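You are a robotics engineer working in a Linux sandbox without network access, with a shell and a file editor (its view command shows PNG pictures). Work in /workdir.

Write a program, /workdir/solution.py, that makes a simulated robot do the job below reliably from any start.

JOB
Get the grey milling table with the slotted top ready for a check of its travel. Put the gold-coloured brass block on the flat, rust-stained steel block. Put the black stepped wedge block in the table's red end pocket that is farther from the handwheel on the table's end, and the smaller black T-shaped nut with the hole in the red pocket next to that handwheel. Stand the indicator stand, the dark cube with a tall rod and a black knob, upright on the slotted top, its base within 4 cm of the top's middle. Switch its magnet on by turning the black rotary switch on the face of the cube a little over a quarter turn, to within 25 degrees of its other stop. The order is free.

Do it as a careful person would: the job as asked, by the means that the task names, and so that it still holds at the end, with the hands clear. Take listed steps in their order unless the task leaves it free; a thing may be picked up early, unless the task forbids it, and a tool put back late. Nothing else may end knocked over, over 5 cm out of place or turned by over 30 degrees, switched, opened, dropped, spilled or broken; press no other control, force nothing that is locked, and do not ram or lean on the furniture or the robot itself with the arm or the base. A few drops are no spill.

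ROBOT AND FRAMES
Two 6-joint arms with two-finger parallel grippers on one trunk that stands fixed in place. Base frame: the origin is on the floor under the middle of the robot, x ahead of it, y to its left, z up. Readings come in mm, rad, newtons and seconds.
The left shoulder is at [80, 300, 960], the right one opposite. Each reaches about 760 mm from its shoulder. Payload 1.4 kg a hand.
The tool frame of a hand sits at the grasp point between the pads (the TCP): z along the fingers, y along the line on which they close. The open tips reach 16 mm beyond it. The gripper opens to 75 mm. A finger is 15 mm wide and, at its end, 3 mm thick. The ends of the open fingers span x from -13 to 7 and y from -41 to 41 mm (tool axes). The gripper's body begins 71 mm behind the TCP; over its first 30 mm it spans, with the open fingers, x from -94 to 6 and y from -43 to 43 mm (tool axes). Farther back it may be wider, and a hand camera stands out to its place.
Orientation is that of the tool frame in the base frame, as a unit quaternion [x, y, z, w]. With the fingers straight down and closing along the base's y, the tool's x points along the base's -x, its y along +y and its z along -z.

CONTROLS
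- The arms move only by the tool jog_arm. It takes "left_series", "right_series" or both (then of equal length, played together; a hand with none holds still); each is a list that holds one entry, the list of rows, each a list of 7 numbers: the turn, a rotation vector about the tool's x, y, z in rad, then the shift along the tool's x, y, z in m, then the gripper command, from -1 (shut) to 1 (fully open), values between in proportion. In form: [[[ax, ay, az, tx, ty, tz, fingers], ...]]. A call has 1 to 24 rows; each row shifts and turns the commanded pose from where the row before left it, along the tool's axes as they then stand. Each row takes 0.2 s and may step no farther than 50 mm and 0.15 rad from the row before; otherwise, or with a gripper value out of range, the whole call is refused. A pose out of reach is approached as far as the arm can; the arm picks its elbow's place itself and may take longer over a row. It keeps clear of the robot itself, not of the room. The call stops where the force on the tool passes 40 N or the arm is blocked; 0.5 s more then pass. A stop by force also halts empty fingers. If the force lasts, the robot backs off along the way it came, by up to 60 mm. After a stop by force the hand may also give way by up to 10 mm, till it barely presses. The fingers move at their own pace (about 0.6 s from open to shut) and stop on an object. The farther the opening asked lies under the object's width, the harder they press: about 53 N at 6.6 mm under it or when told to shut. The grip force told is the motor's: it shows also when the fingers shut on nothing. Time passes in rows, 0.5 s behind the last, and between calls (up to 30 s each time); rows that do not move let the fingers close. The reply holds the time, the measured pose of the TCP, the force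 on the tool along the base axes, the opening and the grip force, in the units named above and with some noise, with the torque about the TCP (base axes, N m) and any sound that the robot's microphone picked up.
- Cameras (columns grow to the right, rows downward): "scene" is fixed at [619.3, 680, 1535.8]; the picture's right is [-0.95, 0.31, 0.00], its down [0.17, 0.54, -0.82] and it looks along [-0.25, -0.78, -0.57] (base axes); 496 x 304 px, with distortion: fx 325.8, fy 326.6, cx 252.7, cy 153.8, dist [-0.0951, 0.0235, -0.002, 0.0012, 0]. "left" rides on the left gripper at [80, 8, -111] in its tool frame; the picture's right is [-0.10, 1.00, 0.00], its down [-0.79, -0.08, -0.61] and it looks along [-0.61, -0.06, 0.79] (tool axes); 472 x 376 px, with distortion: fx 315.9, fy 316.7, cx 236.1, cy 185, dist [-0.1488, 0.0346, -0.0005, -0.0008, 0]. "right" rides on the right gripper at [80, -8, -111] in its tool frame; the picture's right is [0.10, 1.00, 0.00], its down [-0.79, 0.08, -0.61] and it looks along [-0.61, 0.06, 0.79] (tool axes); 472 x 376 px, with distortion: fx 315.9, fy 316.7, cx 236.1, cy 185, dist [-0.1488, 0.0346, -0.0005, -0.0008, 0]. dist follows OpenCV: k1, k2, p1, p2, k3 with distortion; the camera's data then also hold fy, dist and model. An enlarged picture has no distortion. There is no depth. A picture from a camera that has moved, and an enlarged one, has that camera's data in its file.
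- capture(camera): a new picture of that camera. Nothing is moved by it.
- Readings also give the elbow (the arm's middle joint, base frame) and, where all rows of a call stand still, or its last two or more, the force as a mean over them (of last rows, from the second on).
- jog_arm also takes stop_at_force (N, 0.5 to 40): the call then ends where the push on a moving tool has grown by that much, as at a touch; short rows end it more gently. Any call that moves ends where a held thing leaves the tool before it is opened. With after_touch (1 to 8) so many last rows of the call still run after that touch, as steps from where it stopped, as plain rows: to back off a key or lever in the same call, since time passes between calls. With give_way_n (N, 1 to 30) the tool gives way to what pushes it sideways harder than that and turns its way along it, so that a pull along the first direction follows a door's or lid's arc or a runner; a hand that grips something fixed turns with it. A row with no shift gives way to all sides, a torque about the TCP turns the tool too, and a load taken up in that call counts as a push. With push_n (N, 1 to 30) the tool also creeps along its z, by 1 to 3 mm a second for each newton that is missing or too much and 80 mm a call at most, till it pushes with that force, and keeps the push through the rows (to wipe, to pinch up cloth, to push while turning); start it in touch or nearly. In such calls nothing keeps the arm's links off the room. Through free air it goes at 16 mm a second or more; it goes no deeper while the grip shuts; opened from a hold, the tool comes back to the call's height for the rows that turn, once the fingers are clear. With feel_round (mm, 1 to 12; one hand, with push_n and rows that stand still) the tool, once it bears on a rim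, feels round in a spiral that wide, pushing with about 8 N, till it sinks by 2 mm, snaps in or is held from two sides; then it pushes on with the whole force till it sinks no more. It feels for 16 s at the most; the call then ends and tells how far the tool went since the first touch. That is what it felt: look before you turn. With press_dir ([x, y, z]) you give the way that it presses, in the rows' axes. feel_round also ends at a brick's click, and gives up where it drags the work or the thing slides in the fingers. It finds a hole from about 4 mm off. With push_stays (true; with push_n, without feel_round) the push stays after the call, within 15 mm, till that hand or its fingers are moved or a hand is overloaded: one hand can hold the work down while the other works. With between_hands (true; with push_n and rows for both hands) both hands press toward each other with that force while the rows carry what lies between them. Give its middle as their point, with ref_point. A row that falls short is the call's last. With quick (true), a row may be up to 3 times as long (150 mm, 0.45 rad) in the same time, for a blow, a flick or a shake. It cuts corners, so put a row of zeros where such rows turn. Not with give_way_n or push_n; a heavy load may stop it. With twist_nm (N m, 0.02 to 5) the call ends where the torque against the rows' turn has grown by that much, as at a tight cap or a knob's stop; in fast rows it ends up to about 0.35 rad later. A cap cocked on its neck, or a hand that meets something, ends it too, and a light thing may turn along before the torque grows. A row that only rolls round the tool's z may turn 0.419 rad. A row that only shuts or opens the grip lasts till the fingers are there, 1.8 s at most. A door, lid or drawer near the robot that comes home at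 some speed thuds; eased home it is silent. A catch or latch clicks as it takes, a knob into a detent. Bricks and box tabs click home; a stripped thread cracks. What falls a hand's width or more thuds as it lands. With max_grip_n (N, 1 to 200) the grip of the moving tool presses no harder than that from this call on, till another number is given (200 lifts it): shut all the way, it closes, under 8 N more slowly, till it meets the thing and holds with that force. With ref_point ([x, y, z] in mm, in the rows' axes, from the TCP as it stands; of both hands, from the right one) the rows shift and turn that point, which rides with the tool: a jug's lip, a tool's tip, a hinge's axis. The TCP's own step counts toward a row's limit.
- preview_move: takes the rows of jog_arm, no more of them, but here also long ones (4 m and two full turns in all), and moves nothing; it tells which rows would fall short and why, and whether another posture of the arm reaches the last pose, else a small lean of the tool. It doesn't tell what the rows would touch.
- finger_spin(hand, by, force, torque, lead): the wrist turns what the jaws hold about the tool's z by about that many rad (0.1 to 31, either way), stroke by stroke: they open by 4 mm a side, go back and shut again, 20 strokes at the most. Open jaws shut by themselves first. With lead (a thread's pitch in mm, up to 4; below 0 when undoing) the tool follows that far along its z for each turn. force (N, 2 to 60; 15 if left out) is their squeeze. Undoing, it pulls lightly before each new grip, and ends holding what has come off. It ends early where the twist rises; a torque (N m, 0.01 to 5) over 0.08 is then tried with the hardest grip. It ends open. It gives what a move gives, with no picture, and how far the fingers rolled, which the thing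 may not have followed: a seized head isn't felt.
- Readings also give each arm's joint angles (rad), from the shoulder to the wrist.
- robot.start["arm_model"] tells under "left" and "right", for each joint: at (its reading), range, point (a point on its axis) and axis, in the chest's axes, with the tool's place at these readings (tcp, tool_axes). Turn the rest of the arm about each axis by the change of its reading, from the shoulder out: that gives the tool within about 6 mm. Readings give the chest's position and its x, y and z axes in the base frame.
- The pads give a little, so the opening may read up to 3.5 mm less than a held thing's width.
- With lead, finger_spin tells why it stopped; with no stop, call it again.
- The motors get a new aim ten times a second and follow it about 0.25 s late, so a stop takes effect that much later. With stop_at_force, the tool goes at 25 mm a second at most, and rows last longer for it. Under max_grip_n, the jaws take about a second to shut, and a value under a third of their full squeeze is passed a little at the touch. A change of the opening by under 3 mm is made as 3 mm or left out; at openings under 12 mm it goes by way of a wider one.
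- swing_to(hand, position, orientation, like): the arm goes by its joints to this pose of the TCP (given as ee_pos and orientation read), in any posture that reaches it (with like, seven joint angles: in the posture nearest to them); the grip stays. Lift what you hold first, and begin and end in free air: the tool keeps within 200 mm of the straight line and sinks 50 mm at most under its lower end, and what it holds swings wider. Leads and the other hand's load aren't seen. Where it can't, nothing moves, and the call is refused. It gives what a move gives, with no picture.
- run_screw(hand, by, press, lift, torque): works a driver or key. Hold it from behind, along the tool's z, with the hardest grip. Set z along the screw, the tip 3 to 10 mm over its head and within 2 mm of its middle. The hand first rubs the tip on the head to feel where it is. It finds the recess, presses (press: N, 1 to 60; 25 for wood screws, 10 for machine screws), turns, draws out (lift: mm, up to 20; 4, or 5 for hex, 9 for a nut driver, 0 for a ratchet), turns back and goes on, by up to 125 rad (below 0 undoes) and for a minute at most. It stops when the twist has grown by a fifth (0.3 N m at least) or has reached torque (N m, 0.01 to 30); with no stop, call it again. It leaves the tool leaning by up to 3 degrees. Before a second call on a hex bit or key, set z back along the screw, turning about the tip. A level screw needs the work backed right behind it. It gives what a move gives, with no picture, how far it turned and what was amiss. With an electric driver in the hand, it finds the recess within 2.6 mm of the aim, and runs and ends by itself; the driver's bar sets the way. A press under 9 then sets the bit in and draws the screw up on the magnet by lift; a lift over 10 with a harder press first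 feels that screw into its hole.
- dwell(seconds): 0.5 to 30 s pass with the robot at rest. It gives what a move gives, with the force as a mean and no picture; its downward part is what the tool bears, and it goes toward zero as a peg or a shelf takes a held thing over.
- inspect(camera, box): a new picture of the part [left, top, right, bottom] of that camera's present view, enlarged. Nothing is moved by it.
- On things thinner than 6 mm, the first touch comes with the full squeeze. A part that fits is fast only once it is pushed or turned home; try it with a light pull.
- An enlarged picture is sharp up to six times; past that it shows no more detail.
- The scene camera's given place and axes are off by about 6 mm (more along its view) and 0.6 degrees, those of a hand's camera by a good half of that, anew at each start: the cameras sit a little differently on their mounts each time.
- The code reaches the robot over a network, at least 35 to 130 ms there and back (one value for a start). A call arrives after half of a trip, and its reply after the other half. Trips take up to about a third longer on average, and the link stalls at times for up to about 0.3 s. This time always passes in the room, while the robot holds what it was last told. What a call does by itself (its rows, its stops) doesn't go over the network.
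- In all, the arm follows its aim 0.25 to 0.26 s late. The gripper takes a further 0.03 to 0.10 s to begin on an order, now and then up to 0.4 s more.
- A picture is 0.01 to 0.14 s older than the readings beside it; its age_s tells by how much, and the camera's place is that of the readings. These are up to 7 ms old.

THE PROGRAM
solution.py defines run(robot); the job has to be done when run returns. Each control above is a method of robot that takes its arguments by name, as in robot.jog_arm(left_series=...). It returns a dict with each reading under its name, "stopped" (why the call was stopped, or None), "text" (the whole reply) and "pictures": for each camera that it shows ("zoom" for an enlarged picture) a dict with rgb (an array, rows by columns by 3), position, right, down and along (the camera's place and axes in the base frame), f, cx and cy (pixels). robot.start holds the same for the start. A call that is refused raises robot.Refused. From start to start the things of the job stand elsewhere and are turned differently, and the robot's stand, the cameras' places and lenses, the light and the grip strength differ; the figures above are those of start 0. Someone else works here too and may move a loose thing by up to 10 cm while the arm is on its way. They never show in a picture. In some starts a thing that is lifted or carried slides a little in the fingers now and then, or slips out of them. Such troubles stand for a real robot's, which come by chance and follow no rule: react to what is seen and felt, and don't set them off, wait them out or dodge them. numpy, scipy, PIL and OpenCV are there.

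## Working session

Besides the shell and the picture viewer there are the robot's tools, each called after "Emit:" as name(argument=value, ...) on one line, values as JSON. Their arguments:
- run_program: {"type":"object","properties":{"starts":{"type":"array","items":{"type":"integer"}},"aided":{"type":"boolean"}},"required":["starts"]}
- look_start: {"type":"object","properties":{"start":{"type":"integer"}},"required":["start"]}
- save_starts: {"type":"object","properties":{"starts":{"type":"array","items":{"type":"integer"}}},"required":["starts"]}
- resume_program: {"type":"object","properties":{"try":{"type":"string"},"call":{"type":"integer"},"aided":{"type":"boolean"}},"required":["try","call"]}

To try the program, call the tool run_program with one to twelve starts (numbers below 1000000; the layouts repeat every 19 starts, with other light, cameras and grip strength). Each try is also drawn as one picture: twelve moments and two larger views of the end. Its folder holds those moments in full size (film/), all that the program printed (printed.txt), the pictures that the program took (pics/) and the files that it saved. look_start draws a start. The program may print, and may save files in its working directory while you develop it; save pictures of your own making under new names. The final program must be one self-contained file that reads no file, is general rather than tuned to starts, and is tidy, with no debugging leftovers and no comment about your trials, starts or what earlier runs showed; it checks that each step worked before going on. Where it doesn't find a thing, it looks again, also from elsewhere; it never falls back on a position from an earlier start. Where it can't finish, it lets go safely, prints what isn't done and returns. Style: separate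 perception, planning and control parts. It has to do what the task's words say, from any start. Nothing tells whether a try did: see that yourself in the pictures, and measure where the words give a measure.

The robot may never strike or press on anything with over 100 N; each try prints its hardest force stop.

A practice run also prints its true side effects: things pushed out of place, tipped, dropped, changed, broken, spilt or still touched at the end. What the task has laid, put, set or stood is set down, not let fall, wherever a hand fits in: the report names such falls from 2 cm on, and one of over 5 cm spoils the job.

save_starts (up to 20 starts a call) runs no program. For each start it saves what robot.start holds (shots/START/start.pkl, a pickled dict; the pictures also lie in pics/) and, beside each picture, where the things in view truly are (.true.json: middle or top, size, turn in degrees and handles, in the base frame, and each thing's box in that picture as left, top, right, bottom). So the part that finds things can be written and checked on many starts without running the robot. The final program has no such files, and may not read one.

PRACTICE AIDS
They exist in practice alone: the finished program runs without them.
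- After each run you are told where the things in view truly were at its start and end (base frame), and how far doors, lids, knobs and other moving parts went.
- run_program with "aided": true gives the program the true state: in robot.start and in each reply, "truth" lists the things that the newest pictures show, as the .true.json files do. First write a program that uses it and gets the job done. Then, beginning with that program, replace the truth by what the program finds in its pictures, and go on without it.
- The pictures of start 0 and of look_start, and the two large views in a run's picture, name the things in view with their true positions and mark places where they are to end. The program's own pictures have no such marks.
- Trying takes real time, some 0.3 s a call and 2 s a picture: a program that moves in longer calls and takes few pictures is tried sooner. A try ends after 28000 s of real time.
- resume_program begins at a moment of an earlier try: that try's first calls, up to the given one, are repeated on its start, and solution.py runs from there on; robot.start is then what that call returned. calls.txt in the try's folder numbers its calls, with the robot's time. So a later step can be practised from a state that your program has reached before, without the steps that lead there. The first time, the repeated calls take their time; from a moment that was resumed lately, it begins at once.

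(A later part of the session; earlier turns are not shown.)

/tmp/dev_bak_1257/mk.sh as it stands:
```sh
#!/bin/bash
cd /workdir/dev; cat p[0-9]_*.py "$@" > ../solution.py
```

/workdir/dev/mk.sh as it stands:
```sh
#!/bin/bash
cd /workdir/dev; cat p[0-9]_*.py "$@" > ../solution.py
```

```bash
cd /workdir/dev; ./mk.sh; cd ..; python -c "import solution; print('ok')"; python -m pyflakes solution.py 2>/dev/null; for n in 208 216 218 220 223 227; do echo -n "$n:$((n%19)) "; done; echo; cat dev/p2_models.py dev/p5_find.py
```

```text
ok
208:18 216:7 218:9 220:11 223:14 227:18 


# ---------------------------------------------------------------- models: the table, the things and the hand

# The table's frame lies in the middle of its top; its end handwheel is toward -y.
TABLE_HALF = np.array([85.0, 225.0])
FAR_POCKET, NEAR_POCKET = (171.0, 213.0), (-213.0, -179.0)
POCKET_HALF, POCKET_DEPTH = 75.0, 16.0
SLOTS, SLOT_HALF = (-51.0, 0.0, 51.0), 6.0
TABLE_HEIGHT = 97.0
SLOTTED_MIDDLE = np.array([0.0, -4.0, 0.0])


def table_shapes():
    """The rims of the red slots and pockets, and the outer edges of the top."""
    rims = Shape()
    near, far = NEAR_POCKET[1], FAR_POCKET[0]
    for x in SLOTS:
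        for side in (-1, 1):
            rims.add_edge((x + side * SLOT_HALF, near, 0), (x + side * SLOT_HALF, far, 0), Z, -side * X)
    lands = np.r_[-POCKET_HALF, grid(SLOTS, (-SLOT_HALF, SLOT_HALF)).sum(1), POCKET_HALF].reshape(-1, 2)
    for inner, outer, way in ((near, NEAR_POCKET[0], -1), (far, FAR_POCKET[1], 1)):
        for low, high in lands:
            rims.add_edge((low, inner, 0), (high, inner, 0), Z, way * Y)
        rims.add_edge((7 - POCKET_HALF, outer, 0), (POCKET_HALF - 7, outer, 0), Z, -way * Y)
        for side in (-1, 1):
            rims.add_edge((side * POCKET_HALF, inner, 0), (side * POCKET_HALF, outer - 7 * way, 0), Z, -side * X)
    border = Shape().add_box((*-TABLE_HALF, -35), (*TABLE_HALF, 0), caps=(False, True))
    border.edges = [edge for edge in border.edges if edge[0][2] == edge[1][2]]
    return rims, border


TABLE_RIMS, TABLE_BORDER = table_shapes()
BEARING_TOP = grid(span(36, 4), np.arange(-244, -227, 4), [-4])
TABLE_BOXES = [((-85, -225, -35), (85, 225, -POCKET_DEPTH)),
               ((-85, NEAR_POCKET[1], -35), (85, FAR_POCKET[0], 0)),
               ((-85, FAR_POCKET[1], -35), (85, 225, 0)), ((-85, -225, -35), (85, NEAR_POCKET[0], 0)),
               ((-85, -225, -35), (-POCKET_HALF, 225, 0)), ((POCKET_HALF, -225, -35), (85, 225, 0))]
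TABLE_SHAPE = Shape()
for table_box in TABLE_BOXES:
    TABLE_SHAPE.add_solid(box_corners(*table_box))

SIDEWAYS = axis_frame((0, 0, 0), -Y, X)   # outlines in x and z, drawn out along y
LENGTHWAYS = axis_frame((0, 0, 0), X, Y)  # outlines in y and z, drawn out along x

# Each loose thing has its frame in the middle of its underside.
BRASS_SHAPE = Shape().add_box((-12.5, -25, 0), (12.5, 25, 25))
STEEL_HEIGHT = 20.0
STEEL_SHAPE = Shape().add_box((-35, -25, 0), (35, 25, STEEL_HEIGHT))


def wedge_shape():
    """Six steps that rise toward -x."""
    shape, outline = Shape(), [(-16, 0)]
    for step in range(6):
        x = 16 - 5 * step
        outline += [(x, 5 * step), (x, 5 * step + 5)]
        shape.add_solid(box_corners((-16, -12.5, 5 * step), (x, 12.5, 5 * step + 5)))
    return shape.add_prism([*outline, (-16, 30)], -12.5, 12.5, SIDEWAYS, solid=False)


def nut_shape():
    half = [(9, 0), (9, 7), (5.8, 7), (5.8, 14)]
    shape = Shape().add_prism([*half, *[(-y, z) for y, z in half[::-1]]], -11, 11, LENGTHWAYS, solid=False)
    shape.add_solid(box_corners((-11, -9, 0), (11, 9, 7)))
    return shape.add_solid(box_corners((-11, -5.8, 7), (11, 5.8, 14)))


WEDGE_SHAPE, NUT_SHAPE = wedge_shape(), nut_shape()

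# The stand's switch is on its -y face and its clamp knob points to +x.
SWITCH = axis_frame((0, -30, 26), Y, X)      # z points into the cube, y down
SWITCH_OFF, SWITCH_TRAVEL = -50 * DEG, 100 * DEG     # the blade's angle from upright, clockwise
BLADE_FOOT, BLADE_TOP = 4.0, 14.0
BLADE_OUTLINE = [(-2.5, -16), (2.5, -16), (4, 0), (2.5, 16), (-2.5, 16), (-4, 0)]
BLADE_SHAPE = Shape().add_prism(BLADE_OUTLINE, -BLADE_TOP, -BLADE_FOOT)


def blade_pose(stand, turned):
    return stand @ SWITCH @ level_pose(0, 0, 0, SWITCH_OFF + turned)


def stand_shape(turned):
    """The cube, the rod, its clamp with knob and eye, the side arm, and the switch turned that far."""
    shape = Shape().add_box((-23.5, -29, 1), (23.5, 29, 54.5))
    shape.add_cylinder(8.5, 54.5, 58, sides=6).add_cylinder(6, 58, 224.5, caps=(False, True))
    clamp = axis_frame((0, 2, 132.5), X, Y)
    shape.add_cylinder(10.5, 123, 142).add_cylinder(6.5, 10, 25.5, clamp, caps=(False, False))
    shape.add_cylinder(18, 25.5, 33, clamp).add_cylinder(6, -3, 3, axis_frame((-20, 2.5, 135), Y, X))
    shape.add_cylinder(4.5, 103.5, 137, pose((-11.5, 14.5, 0)), caps=(False, True))
    shape.add_box((-21, 10, 85.5), (16.5, 21, 103.5)).add_cylinder(15.5, -BLADE_FOOT, 0, SWITCH)
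    return shape.add_prism(BLADE_OUTLINE, -BLADE_TOP, -BLADE_FOOT, blade_pose(np.eye(4), turned))


FULL_OPENING, TIP = 75.0, 15.5
# Cuts through a finger: the tool's z, its least and greatest x, and its thickness.
FINGER_CUTS = np.array([[15.5, -5.5, 5.3, 2.8], [6, -14.6, 5.3, 4.8], [-10, -25.7, 6.6, 6.3],
                        [-25, -34.7, 8.3, 10], [-45, -50, 10.3, 16.2], [-58, -64, 11.5, 20]])
PALM_SHAPE = Shape().add_solid(box_corners((-94, -66, -100), (12, 66, -57)))


def fingers_shape(opening):
    shape = Shape()
    for side in (-1, 1):
        pad = side * opening / 2
        rings = [[(low, pad, z), (high, pad, z), (high, pad + side * thick, z), (low, pad + side * thick, z)]
                 for z, low, high, thick in FINGER_CUTS]
        shape.add_loft(rings[:-1]).add_solid(np.vstack(rings[-2:]))
        shape.add_edge(rings[0][0], rings[0][1], Z, -side * Y).add_edge(rings[0][1], rings[0][2], Z, X)
    return shape


# ---------------------------------------------------------------- models: how the things look and are held

def redness(rgb):
    red, green, blue = np.moveaxis(rgb, -1, 0)
    return np.clip((red - np.maximum(green, blue) - np.abs(green - blue)) / (red + 20), 0, 0.45)


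def blackness(rgb):
    return np.clip(1.5 - redness(rgb) / 0.12, 0, 1) * np.clip((140 - rgb.mean(-1)) / 60, 0, 1)


def goldness(rgb):
    red, green, blue = np.moveaxis(rgb, -1, 0)
    return np.clip((np.minimum(red, green) - blue) / (green + 20) / 0.12 - 0.8, 0, 1)


def greenness(rgb):
    red, green, blue = np.moveaxis(rgb, -1, 0)
    return np.clip((green - red) / (green + 20), 0, 0.3)


def paleness(rgb):
    return np.clip(rgb.max(-1) / 45, 0, 1)


@dataclass
class Grip:
    """A way to hold a thing, in its own frame."""
    axis: np.ndarray       # the line on which the fingers close
    centre: tuple
    width: float
    depth: float           # how far the tips reach past the centre
    lowest: float = 2.5    # the least height of the tips over what the thing rests on
    cost: float = 0.0


@dataclass(eq=False)
class Thing:
    name: str
    shape: Shape
    colour: object             # for each pixel, how well it suits the thing, from 0 to 1
    period: float              # the turn after which it looks the same
    edges: str = "any"         # the kind of its edges in a picture
    clear: float = 0.03        # the strength from which they count as seen
    weight: float = 0.0        # N
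    grips: list = ()
    tips: list = ()            # turns that lay it on another face
    boxes: list = None         # what it fills, as low and high corners; only the first may be touched
    tilts: tuple = tuple(np.r_[-10:36:7.5, 39:64:3] * DEG)     # of the hand that holds it
    skews: tuple = (0, -12, 12, -24, 24)     # degrees by which the jaws may stand askew to its faces
    frame: np.ndarray = None   # where it is, once found
    rest: np.ndarray = None    # how it lies: frame = a level pose on its support @ rest

    def __post_init__(self):
        self.boxes = self.boxes or [(self.shape.corners.min(0), self.shape.corners.max(0))]
        self.filling = self.shape.filling(40 * len(self.boxes))
        self.rests = [np.eye(4)]
        for tip in self.tips:
            corners = self.shape.corners @ turn(tip).T
            low, high = corners.min(0), corners.max(0)
            self.rests.append(pose(-np.r_[(low + high)[:2] / 2, low[2]], turn(tip)))

    @property
    def small(self):
        return np.ptp(self.shape.corners, axis=0).max() < 40

    @property
    def foot(self):
        return self.frame @ inverse(self.rest)

    def upright_or(self, rest):
        return [rest] if is_upright(rest) else [self.rests[0], rest]

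    def corners(self, frame):
        return place(frame, self.shape.corners)


def job_things():
    """The brass block, the steel block, the wedge, the nut and the stand."""
    quarter = np.pi / 2
    brass = Thing("brass block", BRASS_SHAPE, goldness, np.pi, weight=2.6, tips=[X * quarter], grips=[
        Grip(X, (0, 0, 12.5), 25, 7), Grip(Y, (0, 0, 12.5), 50, 7, cost=0.7), Grip(Z, (0, 0, 12.5), 25, 7),
        Grip(X, (0, 0, 21), 25, 4, lowest=18, cost=3.0), *[Grip(X, (0, y, 15), 25, 7, cost=1.5) for y in (-10, 10)]])
    steel = Thing("steel block", STEEL_SHAPE, paleness, np.pi)
    wedge = Thing("wedge block", WEDGE_SHAPE, blackness, 2 * np.pi, "dark", weight=1.1,
                  tips=[X * quarter, -X * quarter, -Y * quarter], grips=[
        Grip(Y, (-6, 0, 15), 25, 6), Grip(Y, (-10, 0, 22), 25, 4, lowest=17.5, cost=1.5),
        Grip(X, (-7.5, 0, 18), 17, 3, lowest=16, cost=2.0), Grip(Z, (-12.5, 0, 15), 30, 5, cost=1.0)])
    nut = Thing("T-nut", NUT_SHAPE, blackness, np.pi, "dark", weight=0.3, tips=[X * np.pi, Y * quarter], grips=[
        Grip(Y, (0, 0, 11), 11.6, 3, lowest=8), Grip(X, (0, 0, 8), 22, 3, lowest=4),
        Grip(Y, (0, 0, 5), 18, 3, cost=1.0), Grip(Z, (0, 0, 7), 14, 5)])
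    stand = Thing("indicator stand", stand_shape(0), blackness, 2 * np.pi, clear=0.012, weight=13.3,
                  tilts=tuple(np.arange(55, 96, 10) * DEG), skews=(0,),
                  grips=[Grip(turn(Z * yaw)[0], (0, 0, 185), 12, 16) for yaw in np.arange(0, 180, 10) * DEG],
                  boxes=[((-6, -6, 55), (6, 6, 225)), ((-24, -30, 0), (24, 30, 55)), ((-14, -44, 12), (14, -30, 40)),
                         ((-26, -11, 72), (17, 21, 142)), ((10, -17, 114), (33, 21, 151))])
    return brass, steel, wedge, nut, stand


# ---------------------------------------------------------------- perception: finding the table

def table_pattern(points):
    """1 on the red slots and pockets, 0 on the rest of the top, not a number beside it."""
    x, y = points[..., 0], points[..., 1]
    pockets = (np.abs(x) < POCKET_HALF) & (np.abs(y) > FAR_POCKET[0] + 4) & (np.abs(y) < FAR_POCKET[1])
    slots = (np.abs(x[..., None] - SLOTS).min(-1) < SLOT_HALF) & (np.abs(y) < FAR_POCKET[1])
    top = (np.abs(x) < TABLE_HALF[0]) & (np.abs(y) < TABLE_HALF[1])
    return np.where(top, pockets + 0.5 * (slots & ~pockets), np.nan)


def guess_table(view):
    """The level pose within reach at which the picture shows the table's red pattern best."""
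    cell, red = 6.0, cv2.GaussianBlur(redness(view.smooth), (0, 0), 0.7)
    ahead, across, near = np.arange(150, 950, cell), span(700, cell), span(240, cell)
    floors = [np.c_[grid(ahead, across), np.full(len(ahead) * len(across), z)] for z in range(800, 1160, 40)]
    plans = [lookup(red, view.project(floor)).reshape(len(ahead), -1) for floor in floors]
    best = (-np.inf, None)
    for yaw in np.arange(-90, 90, 4) * DEG:
        pattern = table_pattern(grid(near, near) @ turn(Z * yaw)[:2, :2]).reshape(len(near), -1)
        pattern = np.nan_to_num(pattern - np.nanmean(pattern)).astype(np.float32)
        for floor, plan in zip(floors, plans):
            response = cv2.filter2D(plan, -1, pattern / np.linalg.norm(pattern), borderType=cv2.BORDER_CONSTANT)
            if response.max() > best[0]:
                best = (response.max(), level_pose(*floor[response.argmax()], yaw))
    return best[1]


def table_targets(views, table, camera, blockers=()):
    """The rims in each view, and then the border in each."""
    return [Target(view, shape, table, camera, kind, 0.05, blockers)
            for shape, kind in ((TABLE_RIMS, "rim"), (TABLE_BORDER, "any")) for view in views]


def moved(frame, change):
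    """The frame shifted by change[:3] and turned about the upright by change[3]."""
    return nudged(frame, np.r_[change[:3], 0, 0, change[3]])


# ---------------------------------------------------------------- perception: finding things

@dataclass
class Area:
    """A level rectangle on which a thing may rest."""
    frame: np.ndarray
    half: tuple

    def spots(self, step):
        flat = grid(span(self.half[0], step), span(self.half[1], step))
        return place(self.frame, np.c_[flat, np.zeros(len(flat))])

    def corners(self, border, height):
        reach = np.add(self.half, border)
        return place(self.frame, box_corners((*-reach, 0), (*reach, height)))


@dataclass
class Sighting:
    frame: np.ndarray
    rest: np.ndarray
    quality: float     # from 0 to 1


NOTHING = Sighting(None, None, 0.0)
SURE, LIKELY, FAINT = 0.65, 0.55, 0.35     # qualities of a sighting


def better(*sightings):
    """The best one. Things seldom tip over, so a sure sighting of an upright thing counts for more."""
    return max(sightings, key=lambda one: one.quality + 0.15 * (one.quality > SURE and is_upright(one.rest)))


def ranked(sightings):
    return sorted([sighting for sighting in sightings if sighting.quality > 0], key=lambda sighting: -sighting.quality)


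def guess_places(scene, view, thing, rest, area, count):
    """The placements in the area whose outlines suit the picture best, apart from those of other things."""
    scale = view.scale(area.frame[:3, 3])
    spots = area.spots(max(2.2 / scale, 1.0))
    spots = spots[view.contains(view.project(spots), -10)]
    for spot in [other.foot[:3, 3] for other in scene.others(thing)] + scene.decoys(thing):
        spots = spots[np.linalg.norm(spots - spot, axis=1) > 18]
    if not len(spots):
        return []
    maps, guesses = edge_maps(view, thing.edges, thing.clear, 1.5), []
    colour = thing.colour(view.smooth * scene.tint(area.frame))
    height = np.ptp(thing.shape.corners, axis=0).min() / 2
    core = lookup(cv2.blur(colour, (5, 5)), view.project(spots + Z * height))
    spots = spots[core >= min(0.3, core.max())]
    middle = spots[np.linalg.norm(spots - spots.mean(0), axis=1).argmin()]
    spacing = sum(np.ptp(thing.shape.corners, axis=0)) / 25
    walls = [(TABLE_SHAPE, scene.table)] if scene.sunken(area.frame) else []
    for yaw in np.arange(0, thing.period, 10 * DEG):
        frame = level_pose(*middle, yaw) @ rest
        outline = outline_of(view, thing.shape, frame, spacing, walls)
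        body = thing.filling[view.in_sight(place(frame, thing.filling), walls)]
        if len(body):
            edges, inside = (view.project(place(frame, points) + (spots - middle)[:, None])
                             for points in (outline.points, body))
            response = edge_response(maps, outline, edges) * lookup(colour, inside).mean(1) ** 2
            guesses.append(Sighting(shifted(frame, spots[response.argmax()] - middle), rest, response.max()))
    chosen = []
    for guess in ranked(guesses):
        changes = [difference(guess.frame, other.frame) for other in chosen]
        if all(np.linalg.norm(change[:3]) > 12 or np.linalg.norm(change[3:]) > 25 * DEG for change in changes):
< truncated lines 320-328 >
...t seen.any():
        return NOTHING
    colours = lookup(view.smooth, view.project(points[seen])) * scene.tint(frame @ inverse(rest))
    return Sighting(frame, rest, support * min(thing.colour(colours).mean() / 0.9, 1) * min(seen.mean() / 0.3, 1))


def table_edges(view, table):
    """The pixels and normals of the table's own edges."""
    pixels, normals = [], []
    for shape in (TABLE_RIMS, TABLE_BORDER):
        outline = outline_of(view, shape, table, 2.0)
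        pixels.append(view.project(place(table, outline.points)))
        normals.append(outline.normals)
    return np.vstack(pixels), np.vstack(normals)


def turned_round(sighting):
    frame = sighting.frame @ inverse(sighting.rest) @ level_pose(0, 0, 0, np.pi) @ sighting.rest
    return Sighting(frame, sighting.rest, 0.0)


def dips_in(scene, thing, frame):
    """Whether the thing's lowest corner lies in a slot or pocket of the top."""
    corners = place(inverse(scene.table), thing.corners(frame))
    lowest = corners[corners[:, 2].argmin()]
    return -POCKET_DEPTH < lowest[2] < -1 and (table_pattern(lowest + np.outer(span(2, 2), X)) > 0).any()


def best_sighting(scene, view, thing, rests, area, hints=()):
    """The best of the hints and a few guesses, each fitted to the picture.

    A small thing may tip into a slot, and it has to stand out from the other things, whose parts may look like it.
    """
    camera, background = view.pose, table_edges(view, scene.table)

    def refined(guess, tipped=False):
        target = Target(view, thing.shape, partial(nudged if tipped else moved, guess.frame), lambda _: camera,
                        thing.edges, thing.clear, scene.blockers(thing), background)
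        fit = (locate([target], spreads(3, 3, 1.5, [12 * DEG] * 3)) if tipped else
               fit_edges([target], spreads(4, 4, 0.7, 8 * DEG), widths=(4, 3, 2)))
        frame = target.frame(fit.parameters)
        if tipped and not dips_in(scene, thing, frame):
            return NOTHING
        apart = view.in_sight(place(frame, thing.filling), scene.shapes(thing), 4).mean() if thing.small else 1
        return sighting_of(scene, view, thing, frame, guess.rest, (fit.support[0] - 0.1 * tipped) * min(2 * apart, 1))

    guesses = [guess for rest in rests for guess in guess_places(scene, view, thing, rest, area, 5)]
    sightings = ranked(map(refined, [*hints, *guesses]))
    if sightings and thing.period > np.pi:
        sightings = ranked([*sightings, refined(turned_round(sightings[0]))])
    if sightings and thing.small and abs(scene.level(area.frame)) < 5 and 0.3 < sightings[0].quality < 0.75:
        sightings += [refined(sighting, True) for sighting in sightings[:3]]
    return better(NOTHING, *sightings)


class SceneCamera:
    """The fixed camera. Its pose and the table's are fitted together and set the frame of all else."""

    def __init__(self, robot):
        self.robot = robot
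        self.overview = None

    def zoom(self, points):
        """An enlarged picture that holds the points."""
        overview = self.overview
        pixels = np.clip(overview.project(points), 0, overview.size)
        low, high = pixels.min(0), pixels.max(0)
        size = np.ceil(np.clip(((high - low + 4) / overview.size).max(), 1 / 6, 1) * overview.size)
        corner = np.clip(np.round((low + high - size) / 2), 0, overview.size - size)
        reply = self.robot.inspect(camera="scene", box=[int(value) for value in (*corner, *(corner + size))])
        view = View(reply["pictures"]["zoom"])
        view.pose = overview.pose @ inverse(overview.told) @ view.told
        return view

    def find_table(self, other_view=None):
        """The table's pose, or None; it is looked for where the other view, or else the overview, seems to show it.

        Its ends differ by the widths of the pockets and the handwheel's green bearing.
        """
        self.overview = View(self.robot.capture(camera="scene")["pictures"]["scene"])
        told, guess = self.overview.told, guess_table(other_view or self.overview)
        whole = self.zoom(place(guess, box_corners((-90, -300, -20), (90, 300, 0))))
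        targets = table_targets([whole], lambda change: moved(guess, change), lambda _: told)
        rough = moved(guess, locate(targets, spreads(20, 20, 25, 2.5 * DEG)).parameters)
        views = [self.zoom(Area(rough @ pose(Y * y), (85, 75)).corners(8, 5)) for y in (-150, 0, 150)]
        prior, options = spreads([6] * 3, [0.6 * DEG] * 3, [20] * 3, 2 * DEG), []
        for start in (rough, rough @ level_pose(0, 0, 0, np.pi)):
            targets = table_targets(views, lambda change: moved(start, change[6:]),
                                    lambda change: nudged(told, change[:6]))
            fit = fit_edges(targets, prior, widths=(16, 12, 8, 6, 4, 3, 2))
            table, camera = moved(start, fit.parameters[6:]), nudged(told, fit.parameters[:6])
            green = greenness(lookup(whole.smooth, whole.project(place(table, BEARING_TOP), camera)))
            options.append((np.mean(fit.support[:3]), np.percentile(green, 75), table, camera))
        support, _, table, camera = max(options, key=lambda option: option[0] + option[1])
        self.overview.pose = camera
        return table if support > 0.6 else None


class Scene:
    """What is known of the table and the things, and the search for them with the fixed camera."""

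    def __init__(self, robot):
        self.camera = SceneCamera(robot)
        self.table = None
        self.brass, self.steel, self.wedge, self.nut, self.stand = job_things()
        self.things = [self.stand, self.steel, self.brass, self.wedge, self.nut]
        self.misses = {thing: [] for thing in self.things}     # spots where a hand's camera did not find it
        self.switch_turned = 0.0
        self.switch_felt = False     # whether the jaws have held its blade all the way to the stop
        self.pictures = {}

    @property
    def magnet_holds(self):
        return self.switch_turned > 30 * DEG

    @property
    def switched_on(self):
        return self.switch_felt and self.switch_turned > SWITCH_TRAVEL - 15 * DEG

    def note_switch(self, turned):
        self.switch_turned, self.stand.shape = turned, stand_shape(turned)

    def others(self, thing):
        return [other for other in self.things if other is not thing and other.frame is not None]

    def decoys(self, thing):
        """Spots where the thing was missed more than once: something else looks like it there."""
        spots = np.reshape(self.misses[thing], (-1, 3))
        return list(spots[(cdist(spots, spots) < 10).sum(1) > 1])

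    def shapes(self, spared=None):
        return [(other.shape, other.frame) for other in self.others(spared)]

    def blockers(self, spared):
        return [(TABLE_SHAPE, self.table), *self.shapes(spared)]

    def level(self, foot):
        """The height over the table's top."""
        return foot[2, 3] - self.table[2, 3]

    def sunken(self, foot):
        return abs(self.level(foot) + POCKET_DEPTH) < 7

    def area_round(self, foot, reach):
        """An area round the foot, on the support that is nearest to it in height."""
        levels = np.array([0, -POCKET_DEPTH, -TABLE_HEIGHT, STEEL_HEIGHT - TABLE_HEIGHT, STEEL_HEIGHT])
        height = self.table[2, 3] + levels[np.abs(levels - self.level(foot)).argmin()]
        return Area(level_pose(*foot[:2, 3], height), (reach, reach))

    def tint(self, foot):
        """What takes away the red that a pocket casts on a thing."""
        return np.float32([0.6 if self.sunken(foot) else 1, 1, 1])

    def area(self, x, y, z, *half):
        return Area(self.table @ pose((x, y, z)), half)

    def areas(self, thing):
        """Where the thing may be: the likelier areas, and the rest."""
        top = [self.area(0, y, 0, 85, 75) for y in (-150, 0, 150)]
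        pockets = [self.area(0, np.mean(pocket), -POCKET_DEPTH, 65, 12) for pocket in (FAR_POCKET, NEAR_POCKET)]
        beside = [self.area(x, y, -TABLE_HEIGHT, 90, 90) for x, y in grid((-75, 105), (295, 475))]
        around = [self.area(x, y, -TABLE_HEIGHT, *half) for x, y, *half in (
            (-75, 655, 90, 90), (105, 655, 90, 90), (-115, 140, 40, 70), (-115, -140, 40, 70),
            (160, 100, 80, 105), (160, -110, 80, 105))]
        if thing is self.stand:
            return beside + top, around
        if thing is self.steel:
            return beside, top + around
        if self.steel.frame is not None:
            pockets.append(Area(self.steel.frame @ pose(Z * STEEL_HEIGHT), (30, 22)))
        return top + pockets, beside + around

    def picture_of(self, area):
        key = tuple(area.frame[:3, 3].round())
        if key not in self.pictures:
            on_bench = self.level(area.frame) < 5 - TABLE_HEIGHT
            self.pictures[key] = self.camera.zoom(area.corners(20, 150 if on_bench else 30))
        self.pictures[key].maps.clear()
        return self.pictures[key]

    def examine(self, thing, frame, rest):
        """A close look at the place where the thing seems to be."""
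        foot = frame @ inverse(rest)
        area = self.area_round(foot, 20 if thing is self.stand else 8)
        view = self.camera.zoom(np.vstack([thing.corners(frame), area.corners(35, 0)]))
        hint = Sighting(area.frame @ level_pose(0, 0, 0, yaw_of(foot)) @ rest, rest, 0.0)
        return best_sighting(self, view, thing, thing.upright_or(rest), area, [hint])

    def confirm(self, thing):
        """Forgets the thing's pose unless it still is about there; a faint sighting has to agree closely."""
        sighting = self.examine(thing, thing.frame, thing.rest)
        if sighting.quality > LIKELY:
            thing.frame, thing.rest = sighting.frame, sighting.rest
        elif sighting.quality < FAINT or np.linalg.norm(sighting.frame[:3, 3] - thing.frame[:3, 3]) > 4:
            thing.frame = None

    def search(self, thing, areas):
        """The best sighting in the areas; first of the thing upright, then of it tipped over."""
        best = NOTHING
        for rests in (thing.rests[:1], thing.rests[1:]):
            if best.quality < SURE and rests:
                sightings = [best_sighting(self, self.picture_of(area), thing, rests, area) for area in areas]
                for sighting in ranked(sightings)[:2]:
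                    if sighting.quality > max(FAINT, best.quality - 0.15):
                        best = better(best, self.examine(thing, sighting.frame, sighting.rest))
        return best


# ---------------------------------------------------------------- perception: the hand cameras

def hand_fixtures(mount, opening):
    return [(fingers_shape(opening), inverse(mount)), (PALM_SHAPE, inverse(mount))]


def measure_mount(view, tool, opening):
    """The camera's true pose in the tool's frame, from the fingers in its picture; None if they are unclear."""
    told = inverse(tool) @ view.told
    target = Target(view, fingers_shape(opening), lambda _: np.eye(4), lambda change: nudged(told, change),
                    blockers=[(PALM_SHAPE, np.eye(4))])
    fit = locate([target], spreads([3.5] * 3, [0.005] * 3))
    return nudged(told, fit.parameters) if fit.support[0] > 0.55 else None


def fit_camera(view, doubt, table, blockers):
    """The correction of a hand camera's pose that the table's rims call for; None if they are unclear."""
    expected = view.pose
    fit = locate(table_targets([view], lambda _: table, lambda change: nudged(expected, change), blockers), doubt)
    view.pose = expected
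    return fit if fit.counts[0] > 50 and fit.support[0] > 0.55 else None


def fit_thing(scene, view, doubt, thing, guess, spread):
    """The camera's pose and the thing's, fitted together; the thing is within about spread of the guess."""
    expected = view.pose
    target = Target(view, thing.shape, lambda change: moved(guess.frame, change[6:]),
                    lambda change: nudged(expected, change[:6]), "any", thing.clear, scene.blockers(thing))
    fit = locate([target], block_diag(doubt, spreads(spread, spread, 0.5, 1.5 * spread * DEG)))
    view.pose, frame = target.camera(fit.parameters), target.frame(fit.parameters)
    if thing is scene.stand:     # often only its shiny rod is in view
        sighting = Sighting(frame, guess.rest, fit.support[0] * min(fit.counts[0] / 80, 1))
    else:
        sighting = sighting_of(scene, view, thing, frame, guess.rest, fit.support[0])
    view.pose = expected
    return fit, sighting


def find_again(scene, view, doubt, thing):
    """Like fit_thing; the thing is taken to have moved only where that suits the picture clearly better.

    From near by the stand shows too little of itself to be searched for anew.
    """
    known = Sighting(thing.frame, thing.rest, 0.0)
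    fit, sighting = fit_thing(scene, view, doubt, thing, known, 1.0)
    if sighting.quality < (LIKELY if thing is scene.stand else 0.8):
        loose_fit, loose = fit_thing(scene, view, doubt, thing, known, 3.0)
        if loose.quality > sighting.quality + 0.05:
            fit, sighting = loose_fit, loose
    if sighting.quality < 0.8 and thing is not scene.stand:
        nearby = best_sighting(scene, view, thing, thing.upright_or(thing.rest), scene.area_round(thing.foot, 25))
        if nearby.quality > LIKELY:
            other_fit, other = fit_thing(scene, view, doubt, thing, nearby, 3.0)
            if other.quality > sighting.quality and (sighting.quality < LIKELY or other_fit.beats(fit)):
                fit, sighting = other_fit, other
    return fit, sighting


def fit_load(view, thing, held, mount):
    """The pose in the tool's frame to which the held thing has slid; None if it is unclear or has not slid."""
    expected = view.pose
    down = unit(-(expected @ inverse(mount))[2, :3] * [1, 0, 1])

    def slid(change):
        return nudged(held, np.r_[down * change[0] + np.cross(Y, down) * change[1], Y * change[2]])

    target = Target(view, thing.shape, slid, lambda _: mount, clear=thing.clear)
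    still, free = fit_edges([target], spreads(1.2, 1.2, DEG)), locate([target], spreads(6, 1.5, 6 * DEG))
    view.pose = expected
    has_slid = free.support[0] > LIKELY and free.beats(still) and free.parameters[0] > -2
    return slid(free.parameters) if has_slid else None


def fit_switch(view, stand):
    """How far the switch is turned, the stand's pose corrected by the blade's place, and the edges' support."""
    camera, options = view.pose, []
    for guess in np.arange(0, SWITCH_TRAVEL + 0.1, 12.5 * DEG):
        target = Target(view, BLADE_SHAPE, lambda change: blade_pose(shifted(stand, change[:3]), guess + change[3]),
                        lambda _: camera, "any", 0.02)
        fit = fit_edges([target], spreads(1, 1, 1, 8 * DEG))
        options.append((fit.support[0], guess + fit.parameters[3], shifted(stand, fit.parameters[:3])))
    support, turned, stand = max(options, key=lambda option: option[0])
    return turned, stand, support
```

Emit:
run_program(starts=[208,216,218,220,223,224])

```text
start 208: the program ran to its end; ended at 371 s after 173 calls; force stops 0; side effects: none; picture: runs/028_start208/film.png
truly, at the start (base frame, mm): brass block middle [550.0, -80.0, 990.0], turned -90.0 degrees; steel block middle [480.0, 120.0, 890.0], turned -90.0 degrees; step block middle [550.0, -180.0, 992.0], turned -88.0 degrees; left red pocket top [579.0, 20.0, 961.0], turned -90.0 degrees; T-slot nut middle [550.0, -270.0, 984.0], turned -90.0 degrees; right red pocket top [578.0, -368.0, 961.0], turned -90.0 degrees; magnetic indicator stand middle [600.0, 180.0, 992.0], turned -90.0 degrees; slotted table top top [579.0, -178.0, 977.0], turned -90.0 degrees; magnet switch middle [564.0, 179.0, 906.0], turned to 0.0 degrees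 (shut 0.0, open 100.0); front handwheel middle [411.0, -164.0, 911.0], turned to -1.4 degrees (shut 0.0, open 360.0); front handwheel grip middle [368.0, -134.0, 898.0], turned to -0.3 degrees (shut 0.0, open 360.0); right wing screw middle [477.0, -216.0, 946.0], turned to 0.0 degrees (shut 0.0, open 180.0); left wing screw middle [477.0, -125.0, 946.0], turned to 0.0 degrees (shut 0.0, open 180.0); stand arm middle [613.0, 184.0, 985.0], turned to -0.0 degrees (shut 0.0, open 360.0); stand clamp middle [600.0, 180.0, 1012.0], slid to -0.0 (shut -10.0, open 75.0); clamp knob middle [602.0, 151.0, 1012.0], turned to 180.0 degrees (shut 0.0, open 180.0)
truly, at the end (base frame, mm): brass block middle [481.0, 122.0, 912.0], turned -45.0 degrees; steel block middle [480.0, 120.0, 890.0], turned -90.0 degrees; step block middle [532.0, 19.0, 976.0], turned -20.0 degrees; left red pocket top [579.0, 20.0, 961.0], turned -90.0 degrees; T-slot nut middle [579.0, -372.0, 968.0], turned -180.0 degrees; right red pocket top [578.0, -368.0, 961.0], turned -90.0 degrees; magnetic indicator stand middle [579.0, -178.0, 1090.0], turned -88.0 degrees; magnet switch middle [543.0, -179.0, 1003.0], turned to 99.3 degrees (shut 0.0, open 100.0); end handwheel middle [578.0, -453.0, 954.0], turned to 0.5 degrees (shut 0.0, open 360.0); right wing screw middle [477.0, -216.0, 946.0], turned to 0.0 degrees (shut 0.0, open 180.0); front handwheel middle [411.0, -164.0, 911.0], turned to -1.6 degrees (shut 0.0, open 360.0); front handwheel grip middle [368.0, -134.0, 898.0], turned to -0.3 degrees (shut 0.0, open 360.0); end handwheel grip middle [596.0, -497.0, 927.0], turned to -0.0 degrees (shut 0.0, open 360.0)
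truly, parts that move: magnet switch turns from 0 (shut) to 100 (open) degrees: 0 at the start, 0 to 99.3 on the way, 99.3 at the end; front handwheel turns from 0 (shut) to 360 (open) degrees: -1.4 at the start, -1.6 to -1.4 on the way, -1.6 at the end; front handwheel grip turns from 0 (shut) to 360 (open) degrees: -0.3 at the start, -0.3 to -0.3 on the way, -0.3 at the end; right wing screw turns from 0 (shut) to 180 (open) degrees: 0 at the start, 0 to 0 on the way, 0 at the end; left wing screw turns from 0 (shut) to 180 (open) degrees: 0 at the start, 0 to 0 on the way, 0 at the end; stand arm turns from 0 (shut) to 360 (open) degrees: -0 at the start, -0 to -0 on the way, 0 at the end; stand clamp slides from -10 (shut) to 75 (open) mm: -0 at the start, -0.3 to -0 on the way, -0.3 at the end; clamp knob turns from 0 (shut) to 180 (open) degrees: 180 at the start, 180 to 180 on the way, 180 at the end

start 216: the program ran to its end; ended at 318 s after 151 calls; force stops 0; side effects: none; picture: runs/028_start216/film.png
truly, at the start (base frame, mm): brass block middle [550.0, -30.0, 990.0], turned -90.0 degrees; steel block middle [480.0, 170.0, 890.0], turned -90.0 degrees; step block middle [550.0, -130.0, 992.0], turned -88.0 degrees; left red pocket top [579.0, 70.0, 961.0], turned -90.0 degrees; T-slot nut middle [550.0, -220.0, 984.0], turned -90.0 degrees; right red pocket top [578.0, -318.0, 961.0], turned -90.0 degrees; magnetic indicator stand middle [600.0, 230.0, 992.0], turned -90.0 degrees; slotted table top top [579.0, -128.0, 977.0], turned -90.0 degrees; magnet switch middle [564.0, 229.0, 906.0], turned to 0.0 degrees (shut 0.0, open 100.0); front handwheel middle [411.0, -114.0, 911.0], turned to -1.4 degrees (shut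 0.0, open 360.0); front handwheel grip middle [368.0, -84.0, 898.0], turned to -0.3 degrees (shut 0.0, open 360.0); right wing screw middle [477.0, -166.0, 946.0], turned to 0.0 degrees (shut 0.0, open 180.0); stand arm middle [613.0, 234.0, 985.0], turned to -0.0 degrees (shut 0.0, open 360.0); stand clamp middle [600.0, 230.0, 1012.0], slid to -0.0 (shut -10.0, open 75.0); clamp knob middle [602.0, 201.0, 1012.0], turned to 180.0 degrees (shut 0.0, open 180.0); left wing screw middle [477.0, -75.0, 946.0], turned to 0.0 degrees (shut 0.0, open 180.0)
truly, at the end (base frame, mm): brass block middle [480.0, 173.0, 912.0], turned -164.0 degrees; steel block middle [480.0, 170.0, 890.0], turned -90.0 degrees; step block middle [531.0, 70.0, 976.0], turned -20.0 degrees; left red pocket top [579.0, 70.0, 961.0], turned -90.0 degrees; T-slot nut middle [583.0, -321.0, 968.0], turned 0.0 degrees; right red pocket top [578.0, -318.0, 961.0], turned -90.0 degrees; magnetic indicator stand middle [560.0, -110.0, 1090.0], turned -132.0 degrees; slotted table top top [579.0, -128.0, 977.0], turned -90.0 degrees; magnet switch middle [534.0, -86.0, 1003.0], turned to 99.4 degrees (shut 0.0, open 100.0); end handwheel middle [578.0, -403.0, 954.0], turned to 0.5 degrees (shut 0.0, open 360.0); end handwheel grip middle [596.0, -447.0, 927.0], turned to -0.0 degrees (shut 0.0, open 360.0)
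truly, parts that move: magnet switch turns from 0 (shut) to 100 (open) degrees: 0 at the start, 0 to 99.4 on the way, 99.4 at the end; front handwheel turns from 0 (shut) to 360 (open) degrees: -1.4 at the start, -1.5 to -1.4 on the way, -1.5 at the end; front handwheel grip turns from 0 (shut) to 360 (open) degrees: -0.3 at the start, -0.3 to -0.3 on the way, -0.3 at the end; right wing screw turns from 0 (shut) to 180 (open) degrees: 0 at the start, 0 to 0 on the way, 0 at the end; stand arm turns from 0 (shut) to 360 (open) degrees: -0 at the start, -0 to -0 on the way, -0 at the end; stand clamp slides from -10 (shut) to 75 (open) mm: -0 at the start, -0.3 to -0 on the way, -0.3 at the end; clamp knob turns from 0 (shut) to 180 (open) degrees: 180 at the start, 180 to 180 on the way, 180 at the end; left wing screw turns from 0 (shut) to 180 (open) degrees: 0 at the start, 0 to 0 on the way, 0 at the end

start 218: the program ran to its end; ended at 337 s after 147 calls; force stops 0; side effects: none; picture: runs/028_start218/film.png
truly, at the start (base frame, mm): brass block middle [602.0, -39.0, 990.0], turned 65.0 degrees; steel block middle [454.0, 108.0, 890.0], turned -83.0 degrees; step block middle [603.0, -241.0, 992.0], turned -108.0 degrees; left red pocket top [578.0, 19.0, 961.0], turned -90.0 degrees; T-slot nut middle [600.0, -318.0, 984.0], turned 17.0 degrees; right red pocket top [578.0, -369.0, 961.0], turned -90.0 degrees; magnetic indicator stand middle [614.0, 164.0, 992.0], turned 39.0 degrees; slotted table top top [578.0, -178.0, 977.0], turned -90.0 degrees; magnet switch middle [637.0, 136.0, 906.0], turned to 0.0 degrees (shut 0.0, open 100.0); front handwheel middle [411.0, -164.0, 911.0], turned to -1.6 degrees (shut 0.0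, open 360.0); front handwheel grip middle [367.0, -134.0, 898.0], turned to -0.4 degrees (shut 0.0, open 360.0); stand arm middle [603.0, 172.0, 985.0], turned to -0.0 degrees (shut 0.0, open 360.0); stand clamp middle [614.0, 164.0, 1012.0], slid to -0.0 (shut -10.0, open 75.0); cross slide table middle [556.0, -170.0, 905.0], turned -90.0 degrees; clamp knob middle [635.0, 184.0, 1012.0], turned to 180.0 degrees (shut 0.0, open 180.0); slotted table middle [578.0, -187.0, 960.0], slid to -0.0 (shut -95.0, open 115.0)
truly, at the end (base frame, mm): brass block middle [455.0, 109.0, 912.0], turned 22.0 degrees; steel block middle [454.0, 108.0, 890.0], turned -83.0 degrees; step block middle [529.0, 20.0, 976.0], turned -20.0 degrees; left red pocket top [578.0, 19.0, 961.0], turned -90.0 degrees; T-slot nut middle [581.0, -372.0, 968.0], turned 0.0 degrees; right red pocket top [578.0, -369.0, 961.0], turned -90.0 degrees; magnetic indicator stand middle [575.0, -178.0, 1090.0], turned -71.0 degrees; slotted table top top [578.0, -178.0, 977.0], turned -90.0 degrees; end handwheel middle [578.0, -453.0, 954.0], turned to 0.7 degrees (shut 0.0, open 360.0); front handwheel middle [411.0, -164.0, 911.0], turned to -1.8 degrees (shut 0.0, open 360.0); front handwheel grip middle [367.0, -134.0, 898.0], turned to -0.4 degrees (shut 0.0, open 360.0); end handwheel grip middle [596.0, -497.0, 927.0], turned to 0.1 degrees (shut 0.0, open 360.0)
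truly, parts that move: magnet switch turns from 0 (shut) to 100 (open) degrees: 0 at the start, 0 to 99.6 on the way, 99.6 at the end; front handwheel turns from 0 (shut) to 360 (open) degrees: -1.6 at the start, -1.8 to -1.6 on the way, -1.8 at the end; front handwheel grip turns from 0 (shut) to 360 (open) degrees: -0.4 at the start, -0.4 to -0.4 on the way, -0.4 at the end; stand arm turns from 0 (shut) to 360 (open) degrees: -0 at the start, -0.2 to -0 on the way, -0.2 at the end; stand clamp slides from -10 (shut) to 75 (open) mm: -0 at the start, -0.3 to -0 on the way, -0.3 at the end; clamp knob turns from 0 (shut) to 180 (open) degrees: 180 at the start, 180 to 180 on the way, 180 at the end; slotted table slides from -95 (shut) to 115 (open) mm: -0 at the start, -0 to -0 on the way, -0 at the end; saddle slides from -25 (shut) to 75 (open) mm: -0 at the start, -0 to -0 on the way, -0 at the end

start 220: the program ran to its end; ended at 346 s after 138 calls; force stops 0; side effects: none; picture: runs/028_start220/film.png
truly, at the start (base frame, mm): brass block middle [497.0, -172.0, 990.0], turned 24.0 degrees; steel block middle [430.0, 82.0, 890.0], turned 40.0 degrees; step block middle [550.0, -292.0, 992.0], turned 151.0 degrees; T-slot nut middle [463.0, -421.0, 984.0], turned 75.0 degrees; right red pocket top [528.0, -469.0, 961.0], turned -90.0 degrees; magnetic indicator stand middle [507.0, -36.0, 992.0], turned -72.0 degrees; slotted table top top [529.0, -278.0, 977.0], turned -90.0 degrees; front handwheel middle [361.0, -264.0, 911.0], turned to -1.6 degrees (shut 0.0, open 360.0); front handwheel grip middle [318.0, -234.0, 898.0], turned to -1.1 degrees (shut 0.0, open 360.0); left wing screw middle [428.0, -226.0, 946.0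], turned to 0.0 degrees (shut 0.0, open 180.0); cross slide table middle [507.0, -270.0, 905.0], turned -90.0 degrees; saddle middle [528.0, -270.0, 931.0], slid to -0.0 (shut -25.0, open 75.0); slotted table middle [529.0, -287.0, 960.0], slid to -0.0 (shut -95.0, open 115.0); end handwheel middle [528.0, -554.0, 954.0], turned to 0.6 degrees (shut 0.0, open 360.0); aluminium block middle [690.0, 345.0, 895.0], turned -90.0 degrees; stand arm middle [519.0, -28.0, 985.0], turned to 0.0 degrees (shut 0.0, open 360.0)
truly, at the end (base frame, mm): brass block middle [429.0, 84.0, 912.0], turned 41.0 degrees; steel block middle [430.0, 82.0, 890.0], turned 40.0 degrees; step block middle [575.0, -81.0, 976.0], turned -20.0 degrees; left red pocket top [529.0, -81.0, 961.0], turned -90.0 degrees; T-slot nut middle [481.0, -472.0, 968.0], turned 9.0 degrees; right red pocket top [528.0, -469.0, 961.0], turned -90.0 degrees; magnetic indicator stand middle [530.0, -278.0, 1090.0], turned -107.0 degrees; slotted table top top [529.0, -278.0, 977.0], turned -90.0 degrees; magnet switch middle [495.0, -267.0, 1003.0], turned to 98.9 degrees (shut 0.0, open 100.0); right wing screw middle [428.0, -316.0, 946.0], turned to 0.0 degrees (shut 0.0, open 180.0); front handwheel middle [361.0, -264.0, 911.0], turned to -1.7 degrees (shut 0.0, open 360.0); front handwheel grip middle [318.0, -234.0, 898.0], turned to -1.1 degrees (shut 0.0, open 360.0); end handwheel middle [528.0, -554.0, 954.0], turned to 0.7 degrees (shut 0.0, open 360.0); left wing screw middle [428.0, -226.0, 946.0], turned to 0.0 degrees (shut 0.0, open 180.0); clamp knob middle [523.0, -307.0, 1109.0], turned to 180.0 degrees (shut 0.0, open 180.0); end handwheel grip middle [546.0, -597.0, 927.0], turned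 to 0.2 degrees (shut 0.0, open 360.0)
truly, parts that move: front handwheel turns from 0 (shut) to 360 (open) degrees: -1.6 at the start, -1.7 to -1.6 on the way, -1.7 at the end; front handwheel grip turns from 0 (shut) to 360 (open) degrees: -1.1 at the start, -1.1 to -1.1 on the way, -1.1 at the end; left wing screw turns from 0 (shut) to 180 (open) degrees: 0 at the start, 0 to 0 on the way, 0 at the end; saddle slides from -25 (shut) to 75 (open) mm: -0 at the start, -0 to -0 on the way, -0 at the end; slotted table slides from -95 (shut) to 115 (open) mm: -0 at the start, -0 to -0 on the way, -0 at the end; end handwheel turns from 0 (shut) to 360 (open) degrees: 0.6 at the start, 0.6 to 0.7 on the way, 0.7 at the end; stand arm turns from 0 (shut) to 360 (open) degrees: 0 at the start, 0 to 0 on the way, 0 at the end; clamp knob turns from 0 (shut) to 180 (open) degrees: 180 at the start, 180 to 180 on the way, 180 at the end

start 223: the program ran to its end; ended at 415 s after 191 calls; force stops 0; side effects: none; picture: runs/028_start223/film.png
truly, at the start (base frame, mm): brass block middle [571.0, -67.0, 990.0], turned -91.0 degrees; steel block middle [458.0, 107.0, 890.0], turned -102.0 degrees; step block middle [549.0, -219.0, 992.0], turned 171.0 degrees; left red pocket top [579.0, -31.0, 961.0], turned -90.0 degrees; T-slot nut middle [507.0, -274.0, 984.0], turned -37.0 degrees; right red pocket top [578.0, -419.0, 961.0], turned -90.0 degrees; magnetic indicator stand middle [685.0, 131.0, 992.0], turned 108.0 degrees; slotted table top top [578.0, -228.0, 977.0], turned -90.0 degrees; magnet switch middle [719.0, 143.0, 906.0], turned to 0.0 degrees (shut 0.0, open 100.0); front handwheel middle [411.0, -214.0, 911.0],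 turned to -2.5 degrees (shut 0.0, open 360.0); cross slide table middle [557.0, -220.0, 905.0], turned -90.0 degrees; saddle middle [578.0, -220.0, 931.0], slid to -0.0 (shut -25.0, open 75.0); slotted table middle [578.0, -237.0, 960.0], slid to -0.0 (shut -95.0, open 115.0); clamp knob middle [674.0, 158.0, 1012.0], turned to 180.0 degrees (shut 0.0, open 180.0); stand arm middle [674.0, 123.0, 985.0], turned to -0.0 degrees (shut 0.0, open 360.0); aluminium block middle [740.0, 395.0, 895.0], turned -90.0 degrees
truly, at the end (base frame, mm): brass block middle [456.0, 106.0, 912.0], turned -26.0 degrees; steel block middle [458.0, 107.0, 890.0], turned -102.0 degrees; step block middle [526.0, -33.0, 976.0], turned 180.0 degrees; left red pocket top [579.0, -31.0, 961.0], turned -90.0 degrees; T-slot nut middle [580.0, -422.0, 968.0], turned 0.0 degrees; right red pocket top [578.0, -419.0, 961.0], turned -90.0 degrees; magnetic indicator stand middle [577.0, -225.0, 1090.0], turned -58.0 degrees; slotted table top top [578.0, -228.0, 977.0], turned -90.0 degrees; front handwheel middle [411.0, -214.0, 911.0], turned to -2.6 degrees (shut 0.0, open 360.0); end handwheel middle [578.0, -503.0, 954.0], turned to 0.6 degrees (shut 0.0, open 360.0); end handwheel grip middle [596.0, -547.0, 927.0], turned to 0.5 degrees (shut 0.0, open 360.0)
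truly, parts that move: magnet switch turns from 0 (shut) to 100 (open) degrees: 0 at the start, 0 to 100 on the way, 100 at the end; front handwheel turns from 0 (shut) to 360 (open) degrees: -2.5 at the start, -2.6 to -2.5 on the way, -2.6 at the end; saddle slides from -25 (shut) to 75 (open) mm: -0 at the start, -0 to -0 on the way, -0 at the end; slotted table slides from -95 (shut) to 115 (open) mm: -0 at the start, -0 to -0 on the way, -0 at the end; clamp knob turns from 0 (shut) to 180 (open) degrees: 180 at the start, 180 to 180 on the way, 180 at the end; stand arm turns from 0 (shut) to 360 (open) degrees: -0 at the start, -0.1 to -0 on the way, -0.1 at the end; end handwheel turns from 0 (shut) to 360 (open) degrees: 0.6 at the start, 0.6 to 0.6 on the way, 0.6 at the end; end handwheel grip turns from 0 (shut) to 360 (open) degrees: 0.5 at the start, 0.5 to 0.5 on the way, 0.5 at the end
Looking anew: the indicator stand cannot be carried there in one move.
Looking anew: a move of the left hand failed (it ended far from its aim).

start 224: the program ran to its end; ended at 310 s after 126 calls; force stops 0; side effects: none; picture: runs/028_start224/film.png
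truly, at the start (base frame, mm): brass block middle [503.0, 52.0, 990.0], turned 96.0 degrees; steel block middle [485.0, 272.0, 890.0], turned 166.0 degrees; step block middle [555.0, -69.0, 992.0], turned 62.0 degrees; left red pocket top [529.0, 120.0, 961.0], turned -90.0 degrees; T-slot nut middle [547.0, -231.0, 984.0], turned 161.0 degrees; right red pocket top [529.0, -268.0, 961.0], turned -90.0 degrees; magnetic indicator stand middle [591.0, 382.0, 992.0], turned -43.0 degrees; slotted table top top [529.0, -78.0, 977.0], turned -90.0 degrees; magnet switch middle [567.0, 355.0, 906.0], turned to 0.0 degrees (shut 0.0, open 100.0); right wing screw middle [428.0, -116.0, 946.0], turned to 0.0 degrees (shut 0.0, open 180.0); end handwheel middle [529.0, -353.0, 954.0], turned to 0.4 degrees (shut 0.0, open 360.0); front handwheel middle [361.0, -64.0, 911.0], turned to -1.8 degrees (shut 0.0, open 360.0); end handwheel grip middle [546.0, -397.0, 927.0], turned to -0.0 degrees (shut 0.0, open 360.0); front handwheel grip middle [318.0, -34.0, 898.0], turned to -0.4 degrees (shut 0.0, open 360.0); left wing screw middle [428.0, -25.0, 946.0], turned to 0.0 degrees (shut 0.0, open 180.0); cross slide table middle [507.0, -70.0, 905.0], turned -90.0 degrees
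truly, at the end (base frame, mm): brass block middle [486.0, 272.0, 912.0], turned 62.0 degrees; steel block middle [485.0, 272.0, 890.0], turned 166.0 degrees; step block middle [527.0, 119.0, 976.0], turned 11.0 degrees; left red pocket top [529.0, 119.0, 961.0], turned -90.0 degrees; T-slot nut middle [530.0, -272.0, 968.0], turned 180.0 degrees; right red pocket top [529.0, -269.0, 961.0], turned -90.0 degrees; magnetic indicator stand middle [529.0, -77.0, 1090.0], turned -131.0 degrees; slotted table top top [529.0, -78.0, 977.0], turned -90.0 degrees; magnet switch middle [502.0, -53.0, 1003.0], turned to 99.6 degrees (shut 0.0, open 100.0); end handwheel middle [529.0, -353.0, 954.0], turned to 0.5 degrees (shut 0.0, open 360.0); end handwheel grip middle [546.0, -397.0, 927.0], turned to -0.0 degrees (shut 0.0, open 360.0); right wing screw middle [428.0, -116.0, 946.0], turned to 0.0 degrees (shut 0.0, open 180.0)
truly, parts that move: magnet switch turns from 0 (shut) to 100 (open) degrees: 0 at the start, 0 to 99.6 on the way, 99.6 at the end; right wing screw turns from 0 (shut) to 180 (open) degrees: 0 at the start, 0 to 0 on the way, 0 at the end; end handwheel turns from 0 (shut) to 360 (open) degrees: 0.4 at the start, 0.4 to 0.5 on the way, 0.5 at the end; front handwheel turns from 0 (shut) to 360 (open) degrees: -1.8 at the start, -1.8 to -1.8 on the way, -1.8 at the end; end handwheel grip turns from 0 (shut) to 360 (open) degrees: -0 at the start, -0 to -0 on the way, -0 at the end; front handwheel grip turns from 0 (shut) to 360 (open) degrees: -0.4 at the start, -0.4 to -0.4 on the way, -0.4 at the end; left wing screw turns from 0 (shut) to 180 (open) degrees: 0 at the start, 0 to 0 on the way, 0 at the end; stand clamp slides from -10 (shut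) to 75 (open) mm: -0 at the start, -0.3 to -0 on the way, -0.3 at the end
```

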